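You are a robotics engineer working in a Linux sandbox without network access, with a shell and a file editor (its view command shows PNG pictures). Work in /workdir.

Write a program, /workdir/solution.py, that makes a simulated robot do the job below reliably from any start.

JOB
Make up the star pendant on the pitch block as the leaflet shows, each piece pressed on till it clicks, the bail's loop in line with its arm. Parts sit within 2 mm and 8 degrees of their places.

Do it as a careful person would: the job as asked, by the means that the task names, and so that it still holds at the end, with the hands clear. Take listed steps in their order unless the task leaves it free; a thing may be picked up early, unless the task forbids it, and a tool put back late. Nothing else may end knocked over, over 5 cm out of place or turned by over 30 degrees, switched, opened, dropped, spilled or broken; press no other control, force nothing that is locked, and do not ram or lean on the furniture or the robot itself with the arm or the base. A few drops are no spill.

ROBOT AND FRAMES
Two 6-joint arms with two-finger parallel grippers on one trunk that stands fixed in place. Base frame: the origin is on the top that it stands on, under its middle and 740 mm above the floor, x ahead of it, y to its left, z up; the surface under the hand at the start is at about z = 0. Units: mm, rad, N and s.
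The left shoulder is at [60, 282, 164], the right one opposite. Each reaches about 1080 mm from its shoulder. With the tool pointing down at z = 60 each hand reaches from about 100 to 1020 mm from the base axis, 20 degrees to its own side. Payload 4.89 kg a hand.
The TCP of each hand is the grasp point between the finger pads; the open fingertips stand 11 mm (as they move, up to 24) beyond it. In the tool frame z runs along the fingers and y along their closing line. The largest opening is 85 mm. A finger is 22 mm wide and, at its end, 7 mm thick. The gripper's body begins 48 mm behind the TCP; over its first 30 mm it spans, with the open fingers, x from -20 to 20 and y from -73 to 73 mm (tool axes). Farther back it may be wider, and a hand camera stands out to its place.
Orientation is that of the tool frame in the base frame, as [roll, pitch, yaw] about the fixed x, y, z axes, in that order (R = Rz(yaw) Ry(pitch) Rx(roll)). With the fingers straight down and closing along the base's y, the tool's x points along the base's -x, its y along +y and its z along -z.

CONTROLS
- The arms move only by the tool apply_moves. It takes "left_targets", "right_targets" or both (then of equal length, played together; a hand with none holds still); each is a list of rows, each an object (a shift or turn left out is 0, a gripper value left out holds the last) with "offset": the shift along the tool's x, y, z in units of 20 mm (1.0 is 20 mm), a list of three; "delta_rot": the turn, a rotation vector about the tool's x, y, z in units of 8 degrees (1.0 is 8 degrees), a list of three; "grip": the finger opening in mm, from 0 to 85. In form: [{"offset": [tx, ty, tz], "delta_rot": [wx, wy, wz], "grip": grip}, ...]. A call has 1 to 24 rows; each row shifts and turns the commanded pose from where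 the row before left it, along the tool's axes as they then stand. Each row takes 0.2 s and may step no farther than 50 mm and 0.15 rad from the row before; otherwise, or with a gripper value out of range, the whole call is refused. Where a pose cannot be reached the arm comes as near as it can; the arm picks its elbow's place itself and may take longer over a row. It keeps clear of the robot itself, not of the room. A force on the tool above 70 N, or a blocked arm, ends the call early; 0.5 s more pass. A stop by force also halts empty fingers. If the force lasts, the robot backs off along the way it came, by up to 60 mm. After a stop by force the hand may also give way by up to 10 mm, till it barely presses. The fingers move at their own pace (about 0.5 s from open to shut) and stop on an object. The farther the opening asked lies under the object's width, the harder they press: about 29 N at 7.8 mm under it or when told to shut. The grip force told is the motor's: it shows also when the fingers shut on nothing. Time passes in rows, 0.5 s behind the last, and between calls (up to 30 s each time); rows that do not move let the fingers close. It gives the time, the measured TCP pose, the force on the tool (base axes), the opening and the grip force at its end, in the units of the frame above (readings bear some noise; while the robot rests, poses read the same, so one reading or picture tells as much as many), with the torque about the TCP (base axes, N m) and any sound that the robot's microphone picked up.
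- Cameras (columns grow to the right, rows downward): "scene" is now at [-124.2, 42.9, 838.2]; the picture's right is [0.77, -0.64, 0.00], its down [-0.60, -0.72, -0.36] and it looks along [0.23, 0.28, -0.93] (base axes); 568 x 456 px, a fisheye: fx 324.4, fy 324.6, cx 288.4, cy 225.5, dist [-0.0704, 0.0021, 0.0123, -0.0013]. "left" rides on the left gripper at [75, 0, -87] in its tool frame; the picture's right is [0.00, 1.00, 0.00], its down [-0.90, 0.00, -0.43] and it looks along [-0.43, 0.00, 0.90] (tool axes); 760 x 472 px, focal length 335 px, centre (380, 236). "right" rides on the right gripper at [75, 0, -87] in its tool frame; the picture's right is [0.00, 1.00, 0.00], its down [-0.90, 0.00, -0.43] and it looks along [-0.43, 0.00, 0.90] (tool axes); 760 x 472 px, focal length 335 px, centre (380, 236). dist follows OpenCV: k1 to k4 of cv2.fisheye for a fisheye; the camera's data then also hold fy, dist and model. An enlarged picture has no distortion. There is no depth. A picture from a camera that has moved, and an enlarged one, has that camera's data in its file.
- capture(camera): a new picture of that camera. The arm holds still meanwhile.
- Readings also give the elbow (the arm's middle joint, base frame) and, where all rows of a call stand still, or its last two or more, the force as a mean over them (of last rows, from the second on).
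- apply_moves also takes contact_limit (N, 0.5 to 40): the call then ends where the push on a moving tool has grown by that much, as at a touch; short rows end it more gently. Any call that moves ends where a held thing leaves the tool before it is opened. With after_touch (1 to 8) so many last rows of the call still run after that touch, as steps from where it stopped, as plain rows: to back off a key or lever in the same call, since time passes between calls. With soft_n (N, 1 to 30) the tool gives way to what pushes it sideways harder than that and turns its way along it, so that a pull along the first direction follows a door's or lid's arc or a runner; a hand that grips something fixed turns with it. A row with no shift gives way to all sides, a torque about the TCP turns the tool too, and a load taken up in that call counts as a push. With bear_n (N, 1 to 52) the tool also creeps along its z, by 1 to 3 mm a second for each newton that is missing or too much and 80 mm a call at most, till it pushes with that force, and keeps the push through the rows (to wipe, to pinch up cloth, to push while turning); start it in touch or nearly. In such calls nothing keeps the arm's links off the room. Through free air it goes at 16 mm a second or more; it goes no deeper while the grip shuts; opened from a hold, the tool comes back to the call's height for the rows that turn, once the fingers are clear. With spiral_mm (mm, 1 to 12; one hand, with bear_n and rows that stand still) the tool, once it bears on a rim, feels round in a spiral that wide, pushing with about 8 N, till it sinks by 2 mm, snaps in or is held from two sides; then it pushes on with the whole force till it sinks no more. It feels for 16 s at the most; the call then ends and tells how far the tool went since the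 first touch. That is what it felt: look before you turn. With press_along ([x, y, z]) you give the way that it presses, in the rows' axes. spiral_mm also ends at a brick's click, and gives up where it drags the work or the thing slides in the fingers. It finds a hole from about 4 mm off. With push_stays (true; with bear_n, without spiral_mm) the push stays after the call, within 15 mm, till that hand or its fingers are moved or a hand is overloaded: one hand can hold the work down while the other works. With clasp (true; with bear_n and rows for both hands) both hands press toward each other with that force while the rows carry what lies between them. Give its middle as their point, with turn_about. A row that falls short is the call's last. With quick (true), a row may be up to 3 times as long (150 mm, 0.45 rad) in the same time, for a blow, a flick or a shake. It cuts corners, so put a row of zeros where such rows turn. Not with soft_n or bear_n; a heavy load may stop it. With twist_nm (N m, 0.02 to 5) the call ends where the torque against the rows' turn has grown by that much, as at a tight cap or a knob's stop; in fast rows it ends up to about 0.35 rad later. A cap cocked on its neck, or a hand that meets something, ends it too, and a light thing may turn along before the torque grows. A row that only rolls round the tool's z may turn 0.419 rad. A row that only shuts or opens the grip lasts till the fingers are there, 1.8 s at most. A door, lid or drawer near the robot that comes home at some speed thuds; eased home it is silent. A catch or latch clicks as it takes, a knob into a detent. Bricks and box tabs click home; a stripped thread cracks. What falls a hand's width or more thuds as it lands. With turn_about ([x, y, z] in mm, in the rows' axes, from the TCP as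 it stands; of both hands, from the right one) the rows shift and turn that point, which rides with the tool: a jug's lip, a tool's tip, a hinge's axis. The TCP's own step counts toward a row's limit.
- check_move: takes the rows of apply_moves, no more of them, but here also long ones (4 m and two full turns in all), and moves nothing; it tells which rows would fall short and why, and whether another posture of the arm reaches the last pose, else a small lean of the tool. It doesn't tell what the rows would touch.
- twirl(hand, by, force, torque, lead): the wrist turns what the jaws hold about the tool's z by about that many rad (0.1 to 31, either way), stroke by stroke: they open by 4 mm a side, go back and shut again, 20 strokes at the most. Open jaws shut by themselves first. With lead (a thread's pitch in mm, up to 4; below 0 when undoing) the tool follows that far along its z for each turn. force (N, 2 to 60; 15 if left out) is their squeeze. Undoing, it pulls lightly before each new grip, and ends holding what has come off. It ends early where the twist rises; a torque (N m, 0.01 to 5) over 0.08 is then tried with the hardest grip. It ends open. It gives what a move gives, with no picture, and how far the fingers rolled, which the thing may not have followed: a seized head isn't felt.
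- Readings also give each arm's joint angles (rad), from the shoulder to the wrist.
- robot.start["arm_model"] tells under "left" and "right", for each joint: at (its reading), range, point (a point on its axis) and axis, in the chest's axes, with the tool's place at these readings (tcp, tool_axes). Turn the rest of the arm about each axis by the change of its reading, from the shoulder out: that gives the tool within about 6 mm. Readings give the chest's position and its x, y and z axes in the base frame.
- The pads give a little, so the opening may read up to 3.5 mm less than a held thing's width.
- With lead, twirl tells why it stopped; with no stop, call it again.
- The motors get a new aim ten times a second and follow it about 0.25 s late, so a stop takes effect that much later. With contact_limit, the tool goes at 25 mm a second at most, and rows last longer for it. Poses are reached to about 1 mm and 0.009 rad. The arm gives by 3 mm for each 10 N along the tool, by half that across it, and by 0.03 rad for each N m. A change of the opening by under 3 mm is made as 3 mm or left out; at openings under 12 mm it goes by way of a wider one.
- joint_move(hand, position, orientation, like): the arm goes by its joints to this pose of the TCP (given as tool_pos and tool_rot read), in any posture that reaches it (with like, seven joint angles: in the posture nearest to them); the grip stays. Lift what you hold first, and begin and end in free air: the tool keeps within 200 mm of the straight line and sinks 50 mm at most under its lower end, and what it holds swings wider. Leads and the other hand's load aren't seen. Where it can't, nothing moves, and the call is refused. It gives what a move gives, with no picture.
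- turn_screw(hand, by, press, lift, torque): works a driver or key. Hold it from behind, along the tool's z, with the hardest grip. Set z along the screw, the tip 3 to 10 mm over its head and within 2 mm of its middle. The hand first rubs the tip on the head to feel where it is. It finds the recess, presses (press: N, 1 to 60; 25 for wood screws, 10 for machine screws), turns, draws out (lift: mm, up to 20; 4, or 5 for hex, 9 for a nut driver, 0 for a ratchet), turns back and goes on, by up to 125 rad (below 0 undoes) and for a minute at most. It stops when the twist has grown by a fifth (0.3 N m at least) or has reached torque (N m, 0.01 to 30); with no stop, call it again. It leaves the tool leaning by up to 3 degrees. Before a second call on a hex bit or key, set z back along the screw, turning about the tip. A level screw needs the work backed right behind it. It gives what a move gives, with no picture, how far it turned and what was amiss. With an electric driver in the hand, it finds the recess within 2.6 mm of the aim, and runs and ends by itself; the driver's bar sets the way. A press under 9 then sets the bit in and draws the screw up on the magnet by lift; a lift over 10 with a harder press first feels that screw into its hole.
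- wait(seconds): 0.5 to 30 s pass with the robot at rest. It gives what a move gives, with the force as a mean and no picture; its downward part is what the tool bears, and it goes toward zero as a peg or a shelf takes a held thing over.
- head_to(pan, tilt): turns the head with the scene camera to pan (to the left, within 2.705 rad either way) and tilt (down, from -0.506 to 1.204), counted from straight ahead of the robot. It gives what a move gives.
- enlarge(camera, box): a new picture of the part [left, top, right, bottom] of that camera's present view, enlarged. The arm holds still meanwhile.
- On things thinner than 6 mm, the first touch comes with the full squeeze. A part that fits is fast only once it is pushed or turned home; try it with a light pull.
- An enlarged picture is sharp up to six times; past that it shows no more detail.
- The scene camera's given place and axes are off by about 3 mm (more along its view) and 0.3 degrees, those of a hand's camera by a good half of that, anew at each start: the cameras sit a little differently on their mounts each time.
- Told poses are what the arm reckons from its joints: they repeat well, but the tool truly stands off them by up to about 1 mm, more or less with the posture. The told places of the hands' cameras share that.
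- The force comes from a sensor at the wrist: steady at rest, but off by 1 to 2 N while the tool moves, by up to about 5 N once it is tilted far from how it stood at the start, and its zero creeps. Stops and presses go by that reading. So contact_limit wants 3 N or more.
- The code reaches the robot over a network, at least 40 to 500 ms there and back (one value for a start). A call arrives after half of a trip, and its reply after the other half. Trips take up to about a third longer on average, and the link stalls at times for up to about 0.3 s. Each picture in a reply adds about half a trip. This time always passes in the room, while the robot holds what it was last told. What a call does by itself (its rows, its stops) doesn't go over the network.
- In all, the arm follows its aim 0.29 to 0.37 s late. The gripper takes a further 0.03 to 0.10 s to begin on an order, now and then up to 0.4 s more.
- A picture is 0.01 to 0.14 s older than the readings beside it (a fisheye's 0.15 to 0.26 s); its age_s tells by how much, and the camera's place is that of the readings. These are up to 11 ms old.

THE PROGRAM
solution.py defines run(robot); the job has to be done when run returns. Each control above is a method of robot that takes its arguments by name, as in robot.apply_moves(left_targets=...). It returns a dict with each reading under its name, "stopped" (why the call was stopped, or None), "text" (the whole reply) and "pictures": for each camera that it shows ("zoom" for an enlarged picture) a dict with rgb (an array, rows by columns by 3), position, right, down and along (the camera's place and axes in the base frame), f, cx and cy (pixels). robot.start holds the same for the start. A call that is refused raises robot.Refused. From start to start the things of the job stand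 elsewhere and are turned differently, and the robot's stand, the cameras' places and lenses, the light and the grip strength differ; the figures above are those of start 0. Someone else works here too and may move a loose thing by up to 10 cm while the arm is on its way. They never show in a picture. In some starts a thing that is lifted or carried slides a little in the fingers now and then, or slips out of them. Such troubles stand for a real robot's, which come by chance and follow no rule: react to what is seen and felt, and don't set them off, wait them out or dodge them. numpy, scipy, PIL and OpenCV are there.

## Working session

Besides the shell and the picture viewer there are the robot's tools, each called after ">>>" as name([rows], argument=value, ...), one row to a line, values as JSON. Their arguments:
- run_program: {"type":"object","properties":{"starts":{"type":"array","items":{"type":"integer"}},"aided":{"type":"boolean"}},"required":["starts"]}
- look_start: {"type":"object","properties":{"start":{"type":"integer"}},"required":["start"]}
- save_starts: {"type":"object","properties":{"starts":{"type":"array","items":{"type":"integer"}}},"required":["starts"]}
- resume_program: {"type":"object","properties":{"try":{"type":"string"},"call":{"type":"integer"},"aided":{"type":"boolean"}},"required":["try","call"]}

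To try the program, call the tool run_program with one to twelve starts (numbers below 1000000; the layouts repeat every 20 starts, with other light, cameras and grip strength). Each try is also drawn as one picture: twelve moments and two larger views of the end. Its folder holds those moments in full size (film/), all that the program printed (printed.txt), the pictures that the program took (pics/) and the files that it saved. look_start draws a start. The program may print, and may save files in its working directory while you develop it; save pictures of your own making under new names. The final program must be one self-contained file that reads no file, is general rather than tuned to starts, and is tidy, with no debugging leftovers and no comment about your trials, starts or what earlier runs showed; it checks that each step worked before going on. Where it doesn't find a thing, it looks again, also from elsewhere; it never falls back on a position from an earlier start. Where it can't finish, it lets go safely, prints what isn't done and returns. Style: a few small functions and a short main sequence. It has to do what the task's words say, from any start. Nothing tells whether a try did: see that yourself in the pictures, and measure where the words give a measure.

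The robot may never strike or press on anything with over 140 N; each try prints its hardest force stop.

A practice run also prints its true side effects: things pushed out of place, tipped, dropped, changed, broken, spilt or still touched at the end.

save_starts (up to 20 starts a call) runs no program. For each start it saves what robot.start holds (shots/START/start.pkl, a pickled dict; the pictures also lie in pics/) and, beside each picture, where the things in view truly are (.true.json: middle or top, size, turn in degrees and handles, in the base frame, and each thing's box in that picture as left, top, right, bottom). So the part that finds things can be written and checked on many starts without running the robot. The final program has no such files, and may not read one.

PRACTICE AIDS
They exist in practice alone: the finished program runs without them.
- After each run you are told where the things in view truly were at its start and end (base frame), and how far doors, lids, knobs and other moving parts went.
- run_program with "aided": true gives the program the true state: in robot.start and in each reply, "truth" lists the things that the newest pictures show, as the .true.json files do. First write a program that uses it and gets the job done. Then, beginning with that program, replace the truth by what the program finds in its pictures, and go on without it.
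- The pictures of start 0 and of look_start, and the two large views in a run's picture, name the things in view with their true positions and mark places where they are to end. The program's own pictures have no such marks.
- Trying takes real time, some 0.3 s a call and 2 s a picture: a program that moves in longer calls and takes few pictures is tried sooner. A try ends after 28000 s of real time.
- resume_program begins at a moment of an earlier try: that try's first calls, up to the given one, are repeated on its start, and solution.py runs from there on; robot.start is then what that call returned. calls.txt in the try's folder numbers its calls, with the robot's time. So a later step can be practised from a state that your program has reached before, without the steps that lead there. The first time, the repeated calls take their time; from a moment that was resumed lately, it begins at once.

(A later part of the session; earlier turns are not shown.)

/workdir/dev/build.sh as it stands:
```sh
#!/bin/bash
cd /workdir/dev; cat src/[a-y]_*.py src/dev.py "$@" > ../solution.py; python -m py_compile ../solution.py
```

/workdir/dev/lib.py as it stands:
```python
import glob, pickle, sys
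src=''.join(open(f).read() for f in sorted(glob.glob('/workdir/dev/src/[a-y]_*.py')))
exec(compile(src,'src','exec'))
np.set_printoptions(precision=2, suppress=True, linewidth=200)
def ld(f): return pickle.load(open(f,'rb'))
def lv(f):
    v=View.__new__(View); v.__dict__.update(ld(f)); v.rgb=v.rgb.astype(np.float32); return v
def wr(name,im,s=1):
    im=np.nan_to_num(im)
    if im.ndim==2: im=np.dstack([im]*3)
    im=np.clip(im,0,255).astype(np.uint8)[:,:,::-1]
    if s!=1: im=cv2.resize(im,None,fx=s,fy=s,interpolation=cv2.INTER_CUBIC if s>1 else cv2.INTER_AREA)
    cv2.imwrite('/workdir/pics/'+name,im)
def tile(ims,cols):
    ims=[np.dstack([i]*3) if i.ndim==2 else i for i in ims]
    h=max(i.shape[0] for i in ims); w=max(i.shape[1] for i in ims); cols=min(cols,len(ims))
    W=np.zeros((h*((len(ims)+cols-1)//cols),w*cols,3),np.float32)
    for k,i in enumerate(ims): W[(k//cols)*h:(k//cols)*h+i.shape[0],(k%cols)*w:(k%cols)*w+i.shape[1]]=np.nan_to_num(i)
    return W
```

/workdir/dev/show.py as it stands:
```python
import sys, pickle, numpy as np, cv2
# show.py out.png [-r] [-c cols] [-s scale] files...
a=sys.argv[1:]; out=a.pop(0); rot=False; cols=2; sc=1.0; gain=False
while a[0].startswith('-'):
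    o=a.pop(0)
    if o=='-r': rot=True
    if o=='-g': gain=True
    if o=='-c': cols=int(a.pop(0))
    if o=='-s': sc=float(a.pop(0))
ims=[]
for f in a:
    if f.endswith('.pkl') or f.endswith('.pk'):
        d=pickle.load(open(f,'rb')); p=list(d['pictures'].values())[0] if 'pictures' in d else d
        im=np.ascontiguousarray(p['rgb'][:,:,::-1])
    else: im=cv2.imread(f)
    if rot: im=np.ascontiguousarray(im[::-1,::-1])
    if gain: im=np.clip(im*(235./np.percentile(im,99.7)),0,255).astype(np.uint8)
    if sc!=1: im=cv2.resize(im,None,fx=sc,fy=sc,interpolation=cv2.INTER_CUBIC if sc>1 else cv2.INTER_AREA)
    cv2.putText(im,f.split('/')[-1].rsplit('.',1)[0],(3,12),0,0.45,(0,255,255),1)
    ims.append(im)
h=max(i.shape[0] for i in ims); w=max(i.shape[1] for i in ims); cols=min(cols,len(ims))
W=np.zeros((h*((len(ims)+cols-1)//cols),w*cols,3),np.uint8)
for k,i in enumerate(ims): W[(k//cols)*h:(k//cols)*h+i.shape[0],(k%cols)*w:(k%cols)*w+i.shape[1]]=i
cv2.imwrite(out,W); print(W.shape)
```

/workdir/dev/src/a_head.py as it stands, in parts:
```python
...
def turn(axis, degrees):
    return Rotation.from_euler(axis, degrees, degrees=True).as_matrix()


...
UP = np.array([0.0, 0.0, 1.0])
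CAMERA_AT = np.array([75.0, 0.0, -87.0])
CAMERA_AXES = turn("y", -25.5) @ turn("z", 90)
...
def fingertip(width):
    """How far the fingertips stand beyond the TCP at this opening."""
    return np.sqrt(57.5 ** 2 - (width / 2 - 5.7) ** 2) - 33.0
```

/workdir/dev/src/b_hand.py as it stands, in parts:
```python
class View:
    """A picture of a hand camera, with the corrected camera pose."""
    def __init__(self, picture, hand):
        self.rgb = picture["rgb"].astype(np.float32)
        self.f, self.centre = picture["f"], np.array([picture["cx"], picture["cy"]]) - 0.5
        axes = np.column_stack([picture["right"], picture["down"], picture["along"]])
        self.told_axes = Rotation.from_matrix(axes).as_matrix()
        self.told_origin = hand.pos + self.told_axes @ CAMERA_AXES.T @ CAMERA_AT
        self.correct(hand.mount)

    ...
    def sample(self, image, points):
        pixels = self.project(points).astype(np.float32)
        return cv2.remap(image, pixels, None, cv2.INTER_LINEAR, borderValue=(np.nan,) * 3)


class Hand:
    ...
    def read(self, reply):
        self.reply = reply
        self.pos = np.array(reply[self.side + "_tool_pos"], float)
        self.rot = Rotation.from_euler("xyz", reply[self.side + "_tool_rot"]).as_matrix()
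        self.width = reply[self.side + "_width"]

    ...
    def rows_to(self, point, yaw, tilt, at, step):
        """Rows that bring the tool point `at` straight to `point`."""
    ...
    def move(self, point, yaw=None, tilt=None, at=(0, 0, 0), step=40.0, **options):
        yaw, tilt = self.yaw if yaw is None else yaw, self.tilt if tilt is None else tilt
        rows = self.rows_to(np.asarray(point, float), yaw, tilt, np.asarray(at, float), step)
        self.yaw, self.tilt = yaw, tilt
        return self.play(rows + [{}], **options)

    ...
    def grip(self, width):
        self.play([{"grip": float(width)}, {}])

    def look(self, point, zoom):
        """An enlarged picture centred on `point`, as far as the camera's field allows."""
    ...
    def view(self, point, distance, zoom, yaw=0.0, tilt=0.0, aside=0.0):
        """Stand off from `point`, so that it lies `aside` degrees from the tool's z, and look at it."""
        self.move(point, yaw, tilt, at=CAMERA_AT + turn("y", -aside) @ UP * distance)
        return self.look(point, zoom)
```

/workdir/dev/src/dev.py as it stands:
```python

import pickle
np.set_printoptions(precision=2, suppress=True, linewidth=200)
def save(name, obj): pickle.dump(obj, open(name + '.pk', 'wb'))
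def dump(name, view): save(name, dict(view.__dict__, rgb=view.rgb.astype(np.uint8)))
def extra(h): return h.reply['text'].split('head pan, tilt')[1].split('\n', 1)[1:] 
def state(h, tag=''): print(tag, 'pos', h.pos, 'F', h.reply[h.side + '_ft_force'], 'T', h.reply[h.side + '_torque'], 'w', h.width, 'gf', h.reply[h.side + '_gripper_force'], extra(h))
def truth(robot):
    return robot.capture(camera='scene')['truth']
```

```bash
cd /workdir/dev; cat > t2.py <<'E'
from lib import *
log=ld('../runs/012_start0/log.pk')
def g(p): return np.sqrt(p['rgb'].astype(np.float32).sum(-1))[330:470,250:510]
ref=g(log[0][4]); p0=log[0]
for tag,cmd,pos,rot,pic,j in log:
    W=np.eye(2,3,dtype=np.float32)
    (dx,dy),_=cv2.phaseCorrelate(ref,g(pic),cv2.createHanningWindow(ref.shape[::-1],cv2.CV_32F))
    W[:,2]=dx,dy
    cc,W=cv2.findTransformECC(ref,g(pic),W,cv2.MOTION_TRANSLATION)
    k=143/pic['f']
    seen=np.array([-W[1,2]*k*1.1,-W[0,2]*k])@turn('z',3)[:2,:2].T
    print(tag,'cmd',cmd[:2],'seen',seen,'read',pos-p0[2],'cam',np.array(pic['position'])-p0[4]['position'],np.array(pic['along'])*1000-np.array(p0[4]['along'])*1000, pic.get('age_s'))
print(pic['position'],pic['along'],pic['right'],list(pic))
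E
python t2.py
```

```text
rest cmd [0. 0.] seen [ 0. -0.] read [0. 0. 0.] cam [0. 0. 0.] [0. 0. 0.] 0.024
rest cmd [0. 0.] seen [-0.01 -0.  ] read [0. 0. 0.] cam [0. 0. 0.] [0. 0. 0.] 0.049
step cmd [0.3 0. ] seen [-0.01 -0.  ] read [0. 0. 0.] cam [0. 0. 0.] [-0.1  0.   0. ] 0.052
step cmd [0.6 0. ] seen [-0. -0.] read [0. 0. 0.] cam [0. 0. 0.] [-0.1  0.   0. ] 0.044
step cmd [0.9 0. ] seen [0.98 0.13] read [0.8 0.3 0.1] cam [1. 0. 0.] [ 0.1 -0.1  0.1] 0.047
step cmd [1.2 0. ] seen [0.99 0.12] read [0.7 0.3 0.2] cam [1. 0. 0.] [ 0.1 -0.1  0.1] 0.039
step cmd [1.5 0. ] seen [0.99 0.12] read [0.7 0.3 0.2] cam [1. 0. 0.] [ 0.1 -0.1  0.1] 0.055
step cmd [1.2 0. ] seen [0.98 0.12] read [0.7 0.3 0.2] cam [1. 0. 0.] [ 0.  -0.1  0.1] 0.034
step cmd [0.9 0. ] seen [0.99 0.13] read [0.7 0.3 0.2] cam [1. 0. 0.] [ 0.  -0.1  0.1] 0.036
step cmd [0.6 0. ] seen [0.98 0.13] read [0.7 0.3 0.2] cam [1. 0. 0.] [ 0.  -0.1  0.1] 0.039
step cmd [0.3 0. ] seen [0.98 0.13] read [0.7 0.3 0.2] cam [1. 0. 0.] [ 0.  -0.1  0.1] 0.028
step cmd [-0.  0.] seen [0.08 0.  ] read [-0.1  0.2  0.3] cam [0.3 0.  0. ] [-0.2 -0.1  0. ] 0.054
step cmd [-0.   0.3] seen [0.07 0.  ] read [-0.1  0.2  0.3] cam [0.3 0.  0. ] [-0.1 -0.1  0. ] 0.056
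step cmd [-0.   0.6] seen [0.05 0.01] read [-0.1  0.2  0.3] cam [0.2 0.  0. ] [-0.1 -0.1  0. ] 0.038
step cmd [-0.   0.9] seen [0.05 0.94] read [0.  1.1 0. ] cam [0.1 0.9 0. ] [-0.2 -0.1 -0.1] 0.031
step cmd [-0.   1.2] seen [0.03 0.93] read [0.  1.1 0. ] cam [0.1 0.9 0. ] [-0.2 -0.2 -0.1] 0.047
step cmd [-0.   1.5] seen [0.06 0.94] read [0.  1.1 0. ] cam [0.1 0.9 0. ] [-0.2 -0.1 -0.1] 0.049
step cmd [-0.   1.2] seen [0.06 0.94] read [0.  1.1 0. ] cam [0.1 0.9 0. ] [-0.3 -0.1 -0.1] 0.041
step cmd [-0.   0.9] seen [0.03 0.94] read [0.  1.1 0. ] cam [0.1 0.9 0. ] [-0.3 -0.1 -0.1] 0.024
step cmd [-0.   0.6] seen [0.06 0.95] read [0.  1.1 0. ] cam [0.1 0.9 0. ] [-0.3 -0.1 -0.1] 0.036
step cmd [-0.   0.3] seen [0.06 0.95] read [0.  1.1 0. ] cam [0.1 0.9 0. ] [-0.2 -0.1 -0.1] 0.049
step cmd [-0. -0.] seen [-0.61  0.15] read [-0.7  0.3  0.1] cam [-0.3 -0.1  0. ] [0. 0. 0.] 0.051
down cmd [-0. -0.] seen [-0.32  0.08] read [-0.6  0.2  0.7] cam [-0.5  0.   0.6] [-0.2  0.1 -0.1] 0.035
down cmd [-0. -0.] seen [-0.4   0.05] read [-0.4  0.1  0.6] cam [-0.4  0.   0.4] [-0.2  0.1 -0.1] 0.03
down cmd [-0. -0.] seen [-0.35 -0.01] read [-0.6 -0.1  0.6] cam [-0.5 -0.1  0.5] [-0.2  0.1 -0.1] 0.044
diag cmd [0. 0.] seen [ 0.39 -0.18] read [ 0.1 -0.2  0.5] cam [ 0.2 -0.2  0.4] [ 0.1 -0.1  0.2] 0.052
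diag cmd [0. 0.] seen [ 0.2  -0.39] read [-0.1 -0.4  0.2] cam [ 0.2 -0.4  0.1] [ 0.1 -0.1  0.2] 0.043
diag cmd [0. 0.] seen [ 0.41 -0.38] read [ 0.2 -0.1  0.2] cam [ 0.3 -0.4  0.2] [ 0.2 -0.1  0.2] 0.028
diag cmd [0. 0.] seen [ 0.19 -0.6 ] read [ 0.3 -0.4  0.2] cam [ 0.2 -0.6  0.1] [ 0.2 -0.1  0.2] 0.055
far cmd [0. 0.] seen [ 0.31 -0.45] read [ 0.3 -0.3  0.3] cam [ 0.3 -0.5  0.2] [0.1 0.  0.1] 0.026
rest cmd [0. 0.] seen [ 0.17 -0.44] read [ 0.1 -0.3  0.3] cam [ 0.1 -0.5  0.1] [ 0.1 -0.2  0.1] 0.029
far cmd [0. 0.] seen [ 0.05 -0.23] read [-0.2 -0.2  0.3] cam [ 0.  -0.3  0.1] [ 0.  -0.1  0.1] 0.053
rest cmd [0. 0.] seen [-0.06 -0.19] read [-0.2 -0.2  0.3] cam [-0.1 -0.2  0.2] [ 0.1 -0.2  0.1] 0.042
far cmd [0. 0.] seen [-0.04  0.01] read [-0.2  0.1  0.4] cam [-0.1 -0.1  0.2] [ 0.1 -0.1  0.1] 0.047
rest cmd [0. 0.] seen [-0.19  0.04] read [-0.4  0.1  0.4] cam [-0.2  0.   0.1] [ 0.  -0.3  0.1] 0.026
[214.3 135.9 145.7] [ 0.43  0.01 -0.9 ] [-0.05  1.   -0.01] ['position', 'right', 'down', 'along', 'f', 'cx', 'cy', 'age_s', 'rgb']
```

```bash
cd /workdir/dev; python - <<'E'
s=open('src/b_hand.py').read()
s=s.replace("self.told_origin = hand.pos + self.told_axes @ CAMERA_AXES.T @ CAMERA_AT","self.told_origin = np.array(picture[\"position\"], float)")
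open('src/b_hand.py','w').write(s)
E
cat > e8.py <<'E'
def show(robot, name):
    for t in robot.capture(camera='right')['truth']:
        if name in t['name']: print(t['name'], t['centre'], t['yaw'], t['tilt'])
def run(robot):
    R = Hand(robot, 'right')
    off = np.array([.6, .6, 0])
    for name, c, psi, back, floor, w, stage, out in (('moon', [210, -65, 0], -147, 6.1, 0, 10, [330, -330, 0], 2), ('bail', [292, -65, 6], -121, 9.5, 6, 12.6, [330, -370, 0], 2)):
        d = turn('z', psi)[:, 0]
        base = c + off - back * d
        at = np.array([-11 - out, 0, fingertip(w)])
        R.grip(w + 6)
        R.move(base + UP * 60, (psi + 180), 0, at); R.move(base + UP * 5, at=at, step=15)
        dump(name + '0', R.look(base, 4))
        R.move(base - UP * 2, at=at, step=1, contact_limit=4); state(R, 'touch')
        R.move(R.pos + UP * 3); R.move(R.pos - UP * 2.4); state(R)
        R.grip(0); state(R); dump(name + '1', R.look(base, 4))
        R.move(base + UP * 60, at=at, step=15)
        stage = np.array(stage, float)
        at = at - [0, 0, 4]
        R.move(stage + UP * 80, 0, 0, at); state(R)
        print(robot.check_move(right_targets=R.rows_to(stage + UP * 40, 0, 77, at, 40))['text'])
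        R.move(stage + UP * 40, 0, 77, at); state(R); print(R.reply['right_joint angles'], R.reply['right_elbow'])
        R.move(stage + UP * 8, at=at, step=8); state(R)
        R.move(stage - UP * 2, at=at, step=1, contact_limit=3); state(R, 'touch'); print(R.pos + R.rot @ at)
        dump(name + '2', R.look(stage, 3))
        R.grip(w + 14); dump(name + '3', R.look(stage, 3))
        R.move(stage + UP * 60, at=at, step=10); R.move(stage + UP * 80, 0, 0, at)
        dump(name + '4', R.view(stage, 160, 4, 0, -20, 25)); show(robot, name)
        R.move(stage + UP * 100, 0, 0)
E
./build.sh e8.py
```

```text
(no output)
```

>>> resume_program(try="009_start0", call=81, aided=true)

```text
start 0: the program ran to its end; ended at 195 s after 48 calls; force stops 2, the hardest at 70 N; side effects: none; picture: runs/013_start0/film.png
truly, at the start (base frame, mm): pitch block middle [312.0, 141.0, 12.0], turned -87.0 degrees; big silver star middle [303.0, 343.0, 17.0], turned -91.0 degrees; amethyst middle [267.0, -126.0, 15.0], turned 76.0 degrees; drilled silver ball middle [384.0, -114.0, 4.0], turned 116.0 degrees; drilled silver ball middle [385.0, -72.0, 4.0], turned -29.0 degrees; leaflet middle [535.0, 170.0, 133.0], turned -89.0 degrees; stone tray middle [303.0, -75.0, 7.0], turned -90.0 degrees
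truly, at the end (base frame, mm): pitch block middle [312.0, 141.0, 12.0], turned -87.0 degrees; big silver star middle [313.0, 141.0, 26.0], turned -87.0 degrees; amethyst middle [267.0, -126.0, 15.0], turned 76.0 degrees; garnet setting middle [303.0, -12.0, 12.0], turned -90.0 degrees; turquoise setting middle [349.0, -80.0, 12.0], turned -174.0 degrees; turquoise setting middle [303.0, -138.0, 12.0], turned -90.0 degrees; moonstone setting middle [340.0, -328.0, 5.0], turned -77.0 degrees; drilled silver ball middle [384.0, -114.0, 4.0], turned 116.0 degrees; drilled silver ball middle [385.0, -72.0, 4.0], turned -29.0 degrees; drilled silver ball middle [303.0, -96.0, 10.0], turned -25.0 degrees; bail middle [332.0, -370.0, 10.0], turned -7.0 degrees; stone tray middle [303.0, -75.0, 7.0], turned -90.0 degrees; leaflet middle [535.0, 170.0, 133.0], turned -89.0 degrees; plate tray middle [304.0, 343.0, 7.0], turned -91.0 degrees
0.2, -0.1, 0.3] T [0.02, -0.03, 0.01] w 9.9 gf 28.8 []
 pos [ 316.8 -330.    99.5] F [0.3, -0.1, -0.3] T [0.02, 0.03, -0.01] w 9.9 gf 28.6 []
every row is in reach
 pos [ 347.2 -329.3   57.2] F [4.1, -2.7, -2.2] T [-0.01, 0.36, -0.43] w 9.9 gf 29.2 []
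[-0.082, 0.611, 0.0, 1.847, 1.112, 1.655, -0.016] [303.9, -433.0, 511.9]
 pos [ 347.1 -330.    29.2] F [2.9, -3.8, -6.0] T [0.02, 0.69, -0.53] w 9.9 gf 29.1 ['stops so far: 1, the hardest at 70 N\nstopped in row 5 (right hand): the force on the tool passed its limit at 70 N (the readings are from after the stop); the commanded pose is now the measured one']
touch pos [ 347.1 -329.7   29.7] F [6.6, -0.4, 5.7] T [-0.08, -0.43, -0.12] w 9.9 gf 28.6 ["stops so far: 1, the hardest at 70 N\nstopped in row 1 (right hand): the force on the tool changed by as much as was asked; the commanded pose now lies on the row's line, as far along as the tool got"]
[ 330.63 -329.78   11.87]
moonstone setting [340.0, -328.0, 5.0] -77.0 90
touch pos [290.7 -67.2  30.1] F [0.9, 0.0, 0.7] T [0.02, 0.11, 0.0] w 18.7 gf 0.0 ["stops so far: 1, the hardest at 70 N\nstopped in row 9 (right hand): the force on the tool changed by as much as was asked; the commanded pose now lies on the row's line, as far along as the tool got"]
 pos [290.3 -67.1  30.5] F [0.2, -0.2, -0.1] T [0.03, 0.02, -0.01] w 18.7 gf 0.0 ['stops so far: 1, the hardest at 70 N']
 pos [290.3 -67.1  30.4] F [0.3, 0.1, -0.1] T [-0.02, 0.03, -0.01] w 13.5 gf 28.3 ['stops so far: 1, the hardest at 70 N']
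 pos [ 316.6 -370.    99.2] F [0.6, 0.0, -0.3] T [-0.01, 0.06, 0.0] w 13.5 gf 28.3 ['stops so far: 1, the hardest at 70 N']
every row is in reach
 pos [ 347.2 -370.2   57.8] F [3.8, -2.1, -2.3] T [-0.04, 0.36, -0.35] w 13.5 gf 28.8 ['stops so far: 1, the hardest at 70 N']
[-0.161, 0.602, 0.0, 1.864, 1.121, 1.733, -0.033] [299.1, -451.9, 513.7]
 pos [ 348.1 -370.1   27.5] F [1.2, -4.4, -14.4] T [0.05, 1.34, -0.51] w 13.5 gf 29.3 ['stops so far: 2, the hardest at 70 N\nstopped in row 6 (right hand): the force on the tool passed its limit at 70 N (the readings are from after the stop); the commanded pose is now the measured one']
touch pos [ 347.7 -369.6   29.4] F [4.7, -2.1, -2.7] T [0.01, 0.47, -0.33] w 13.5 gf 28.8 ["stops so far: 2, the hardest at 70 N\nstopped in row 1 (right hand): the force on the tool changed by as much as was asked; the commanded pose now lies on the row's line, as far along as the tool got"]
[ 331.34 -369.56   11.47]
bail [332.0, -370.0, 10.0] -7.0 0
```

```bash
cd /workdir/dev; R=../runs/013_start0; python show.py ../pics/a.png -r -s 0.42 -c 5 $R/moon{0,1,2,3,4}.pk $R/bail{0,1,2,3,4}.pk; ls $R/film; head -5 $R/printed.txt
```

```text
(396, 1595, 3)
00_122s.png
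01_128s.png
02_136s.png
03_136s.png
04_146s.png
05_156s.png
06_166s.png
07_175s.png
08_185s.png
09_185s.png
10_195s.png
11_195s.png
touch pos [205.3 -68.1  24.4] F [0.3, -0.1, 0.1] T [0.01, 0.02, 0.01] w 16.1 gf 0.1 ["stopped in row 9 (right hand): the force on the tool changed by as much as was asked; the commanded pose now lies on the row's line, as far along as the tool got"]
 pos [205.2 -67.9  24.8] F [0.2, -0.2, 0.1] T [0.04, 0.02, 0.0] w 16.1 gf 0.0 []
 pos [205.2 -67.9  24.8] F [-0.2, -0.1, 0.3] T [0.02, -0.03, 0.01] w 9.9 gf 28.8 []
 pos [ 316.8 -330.    99.5] F [0.3, -0.1, -0.3] T [0.02, 0.03, -0.01] w 9.9 gf 28.6 []
every row is in reach
```

View /workdir/pics/a.png

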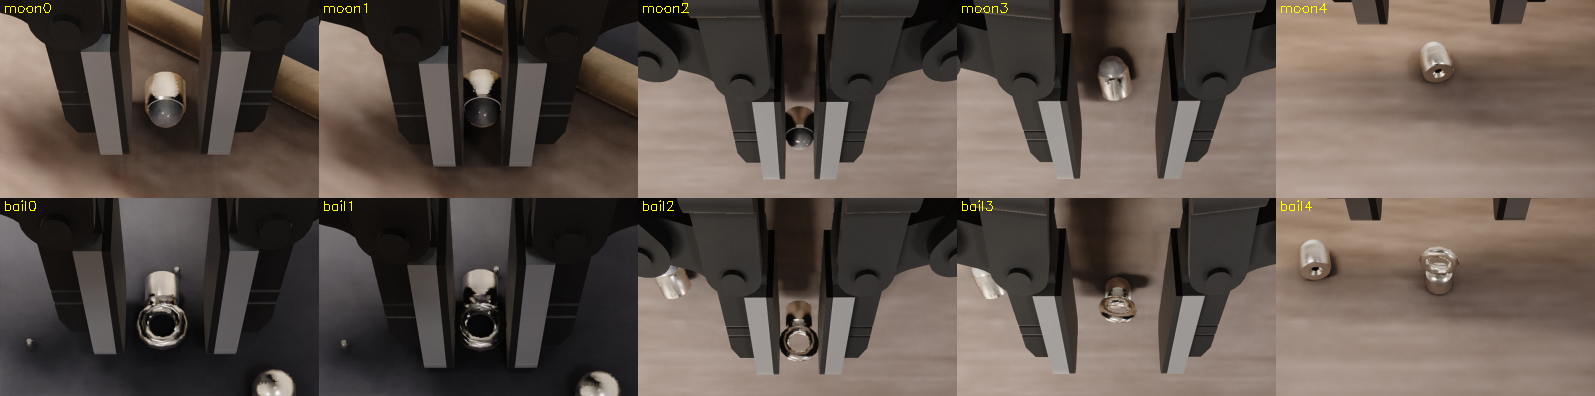

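View /workdir/runs/013_start0/film.png

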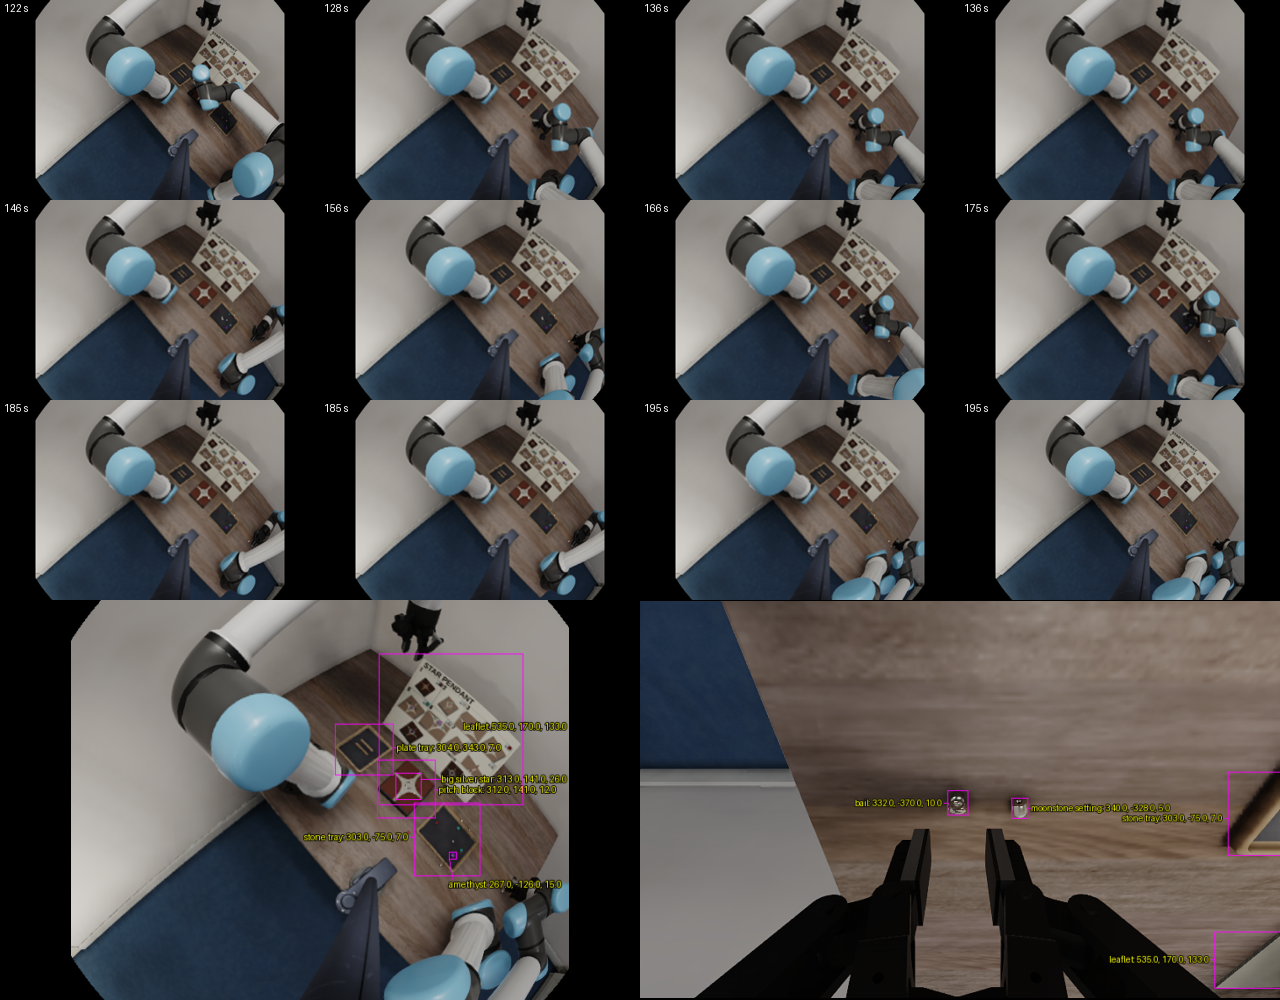

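```bash
cd /workdir/dev; cat >> lib.py <<'E'
def rundir(k): return glob.glob(f'/workdir/runs/00[456]_start{k}')[0]
def alltruth(k):
    out=[]
    for f in ('topz','top','midz','mid'):
        for t in ld(f'{rundir(k)}/{f}.pkl')['truth']:
            if not any(o['name']==t['name'] and np.linalg.norm(np.subtract(o['centre'],t['centre']))<3 for o in out): out.append(t)
    return out
E
cat > t3.py <<'E'
from lib import *
for k in range(20):
    T=alltruth(k); N={t['name']:t for t in T}
    tr=N['stone tray']; lf=N['leaflet']; bl=N['pitch block']
    P=[t for t in T if t['size'][0]<30]
    s=f'{k} n={len(P)} '
    for t in P:
        c=np.array(t['centre']); q=turn('z',-tr['yaw'])@(c-tr['centre']); l=turn('z',-lf['yaw'])@(c-lf['centre']); b=turn('z',-bl['yaw'])@(c-bl['centre'])
        dl=np.hypot(max(abs(l[0])-210,0),max(abs(l[1])-96,0)); db=np.hypot(max(abs(b[0])-67,0),max(abs(b[1])-78,0))
        dx,dy=95-abs(q[0]),75-abs(q[1])
        near=min(np.linalg.norm(c[:2]-np.array(o['centre'][:2])) for o in P if o is not t)
        nm=t['name'].replace('drilled silver ','')[:4]+('*' if t['tilt'] else '')
        if dx>0 and dy>0:
            if max(dx,dy)<28: s+=f' [{nm} corner {dx:.0f},{dy:.0f}]'
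            elif min(dx,dy)<18 and t['tilt']: s+=f' [{nm} in {min(dx,dy):.0f}]'
        else:
            d=np.hypot(min(dx,0),min(dy,0))
            if d<14 and t['tilt']: s+=f' [{nm} out {d:.0f}]'
        if dl<70: s+=f' [{nm} leaf {dl:.0f}]'
        if db<25: s+=f' [{nm} block {db:.0f} tray {np.hypot(min(dx,0),min(dy,0)):.0f}]'
        if near<19: s+=f' [{nm} nb {near:.0f}]'
    print(s)
E
python t3.py; python show.py ../pics/a.png -r -c 2 ../runs/004_start1/topz.pkl ../runs/005_start7/topz.pkl ../runs/006_start12/topz.pkl ../runs/006_start16/topz.pkl
```

```text
0 n=11  [ball leaf 65]
1 n=11  [turq nb 16] [ball* nb 16]
2 n=11  [ball leaf 61]
3 n=10  [moon* out 7]
4 n=11  [bail* out 10]
5 n=11  [moon* out 7]
6 n=11  [turq leaf 64] [moon* out 13]
7 n=11  [turq leaf 56] [ball leaf 39] [ball* leaf 11] [ball leaf 70]
8 n=11  [amet corner 20,20] [turq corner 21,22] [ball leaf 26]
9 n=11  [moon* in 13] [ball leaf 46] [ball leaf 59] [bail* out 8]
10 n=11  [moon* in 14] [ball leaf 60] [ball leaf 47]
11 n=11  [ball leaf 63] [ball leaf 37]
12 n=11 
13 n=11  [ball corner 11,16] [ball corner 23,22] [ball leaf 66]
14 n=11  [ball leaf 50] [bail* out 11]
15 n=11  [moon* corner 12,22]
16 n=11  [turq corner 14,15] [moon* out 6] [bail* out 7]
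17 n=11  [turq leaf 66]
18 n=11  [turq leaf 27] [ball leaf 64] [ball corner 17,21] [bail* out 7]
19 n=11  [ball leaf 67]
(944, 1520, 3)
```

View /workdir/pics/a.png

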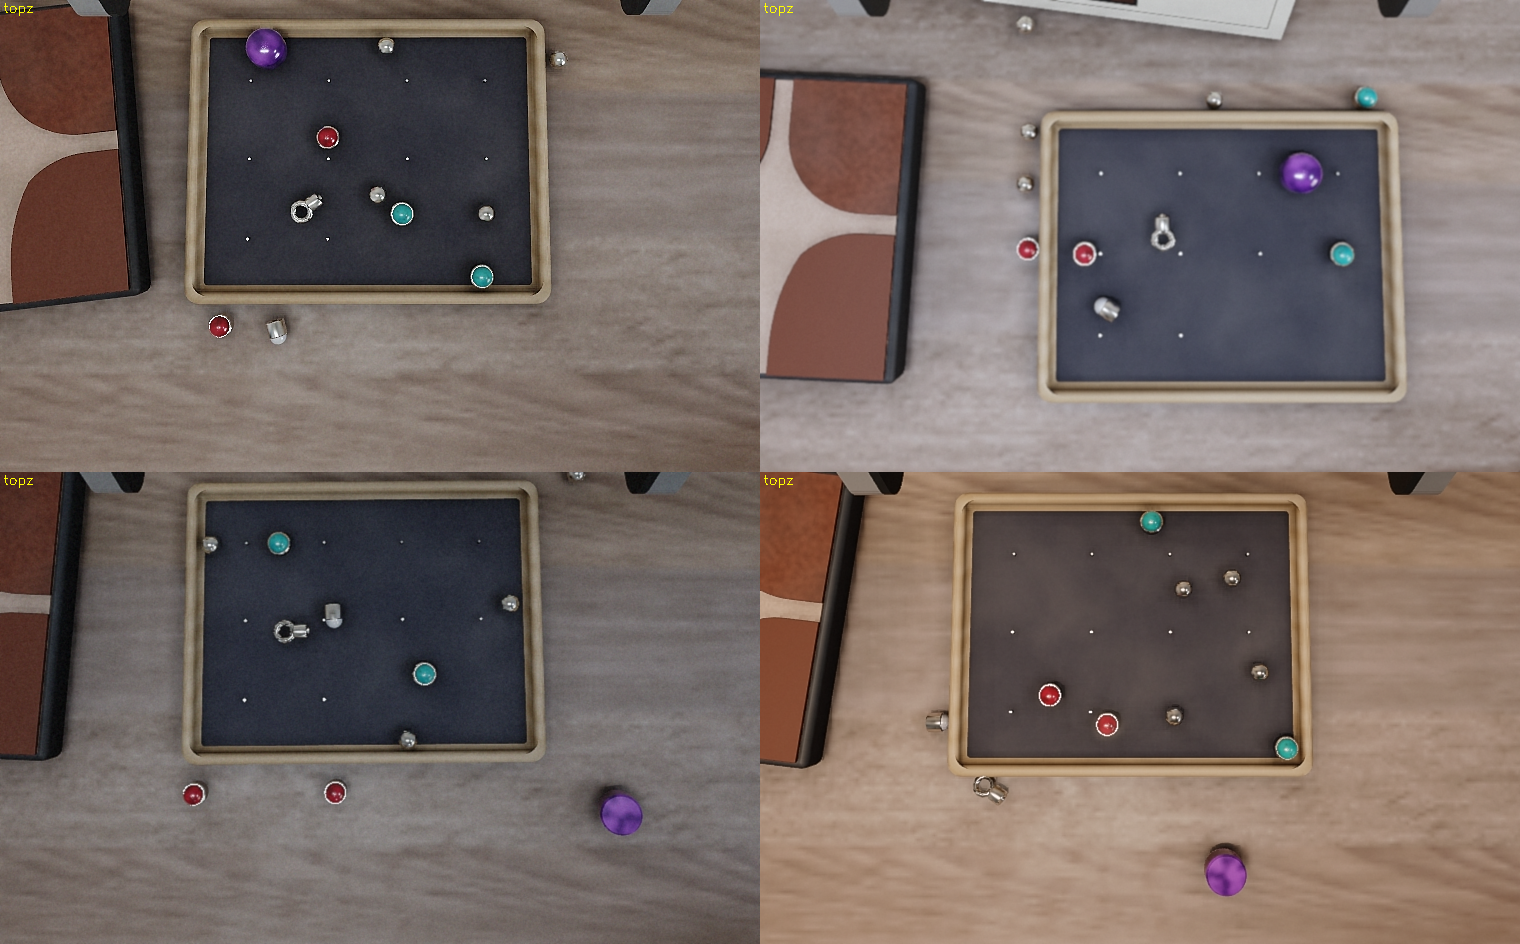

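```bash
cd /workdir/dev; cat > t4.py <<'E'
from lib import *
ims=[]
for k in range(20):
    d=ld(f'{rundir(k)}/top.pkl'); p=list(d['pictures'].values())[0]
    class H: mount=np.zeros(6)
    v=View(p,H)
    X,Y=np.meshgrid(np.arange(100,-700,-3.),np.arange(750,0,-3.))
    P=np.dstack([Y,X,0*X]); im=np.nan_to_num(v.sample(v.rgb,P)).copy()
    for x in (200,400,600): cv2.line(im,(0,int((750-x)/3)),(8,int((750-x)/3)),(255,255,0),1)
    for y in (-200,-300,-400,-500): cv2.line(im,(int((100-y)/3),240),(int((100-y)/3),250),(255,255,0),1)
    cv2.putText(im,str(k),(2,12),0,.5,(255,255,0),1)
    ims.append(im)
wr('a.png',tile(ims,5))
E
python t4.py; python show.py ../pics/b.png -s 0.6 -c 4 $(for k in 1 4 7 9 12 13 16 18; do echo ../shots/$k/pics/000_scene.png; done)
```

```text
(548, 1364, 3)
```

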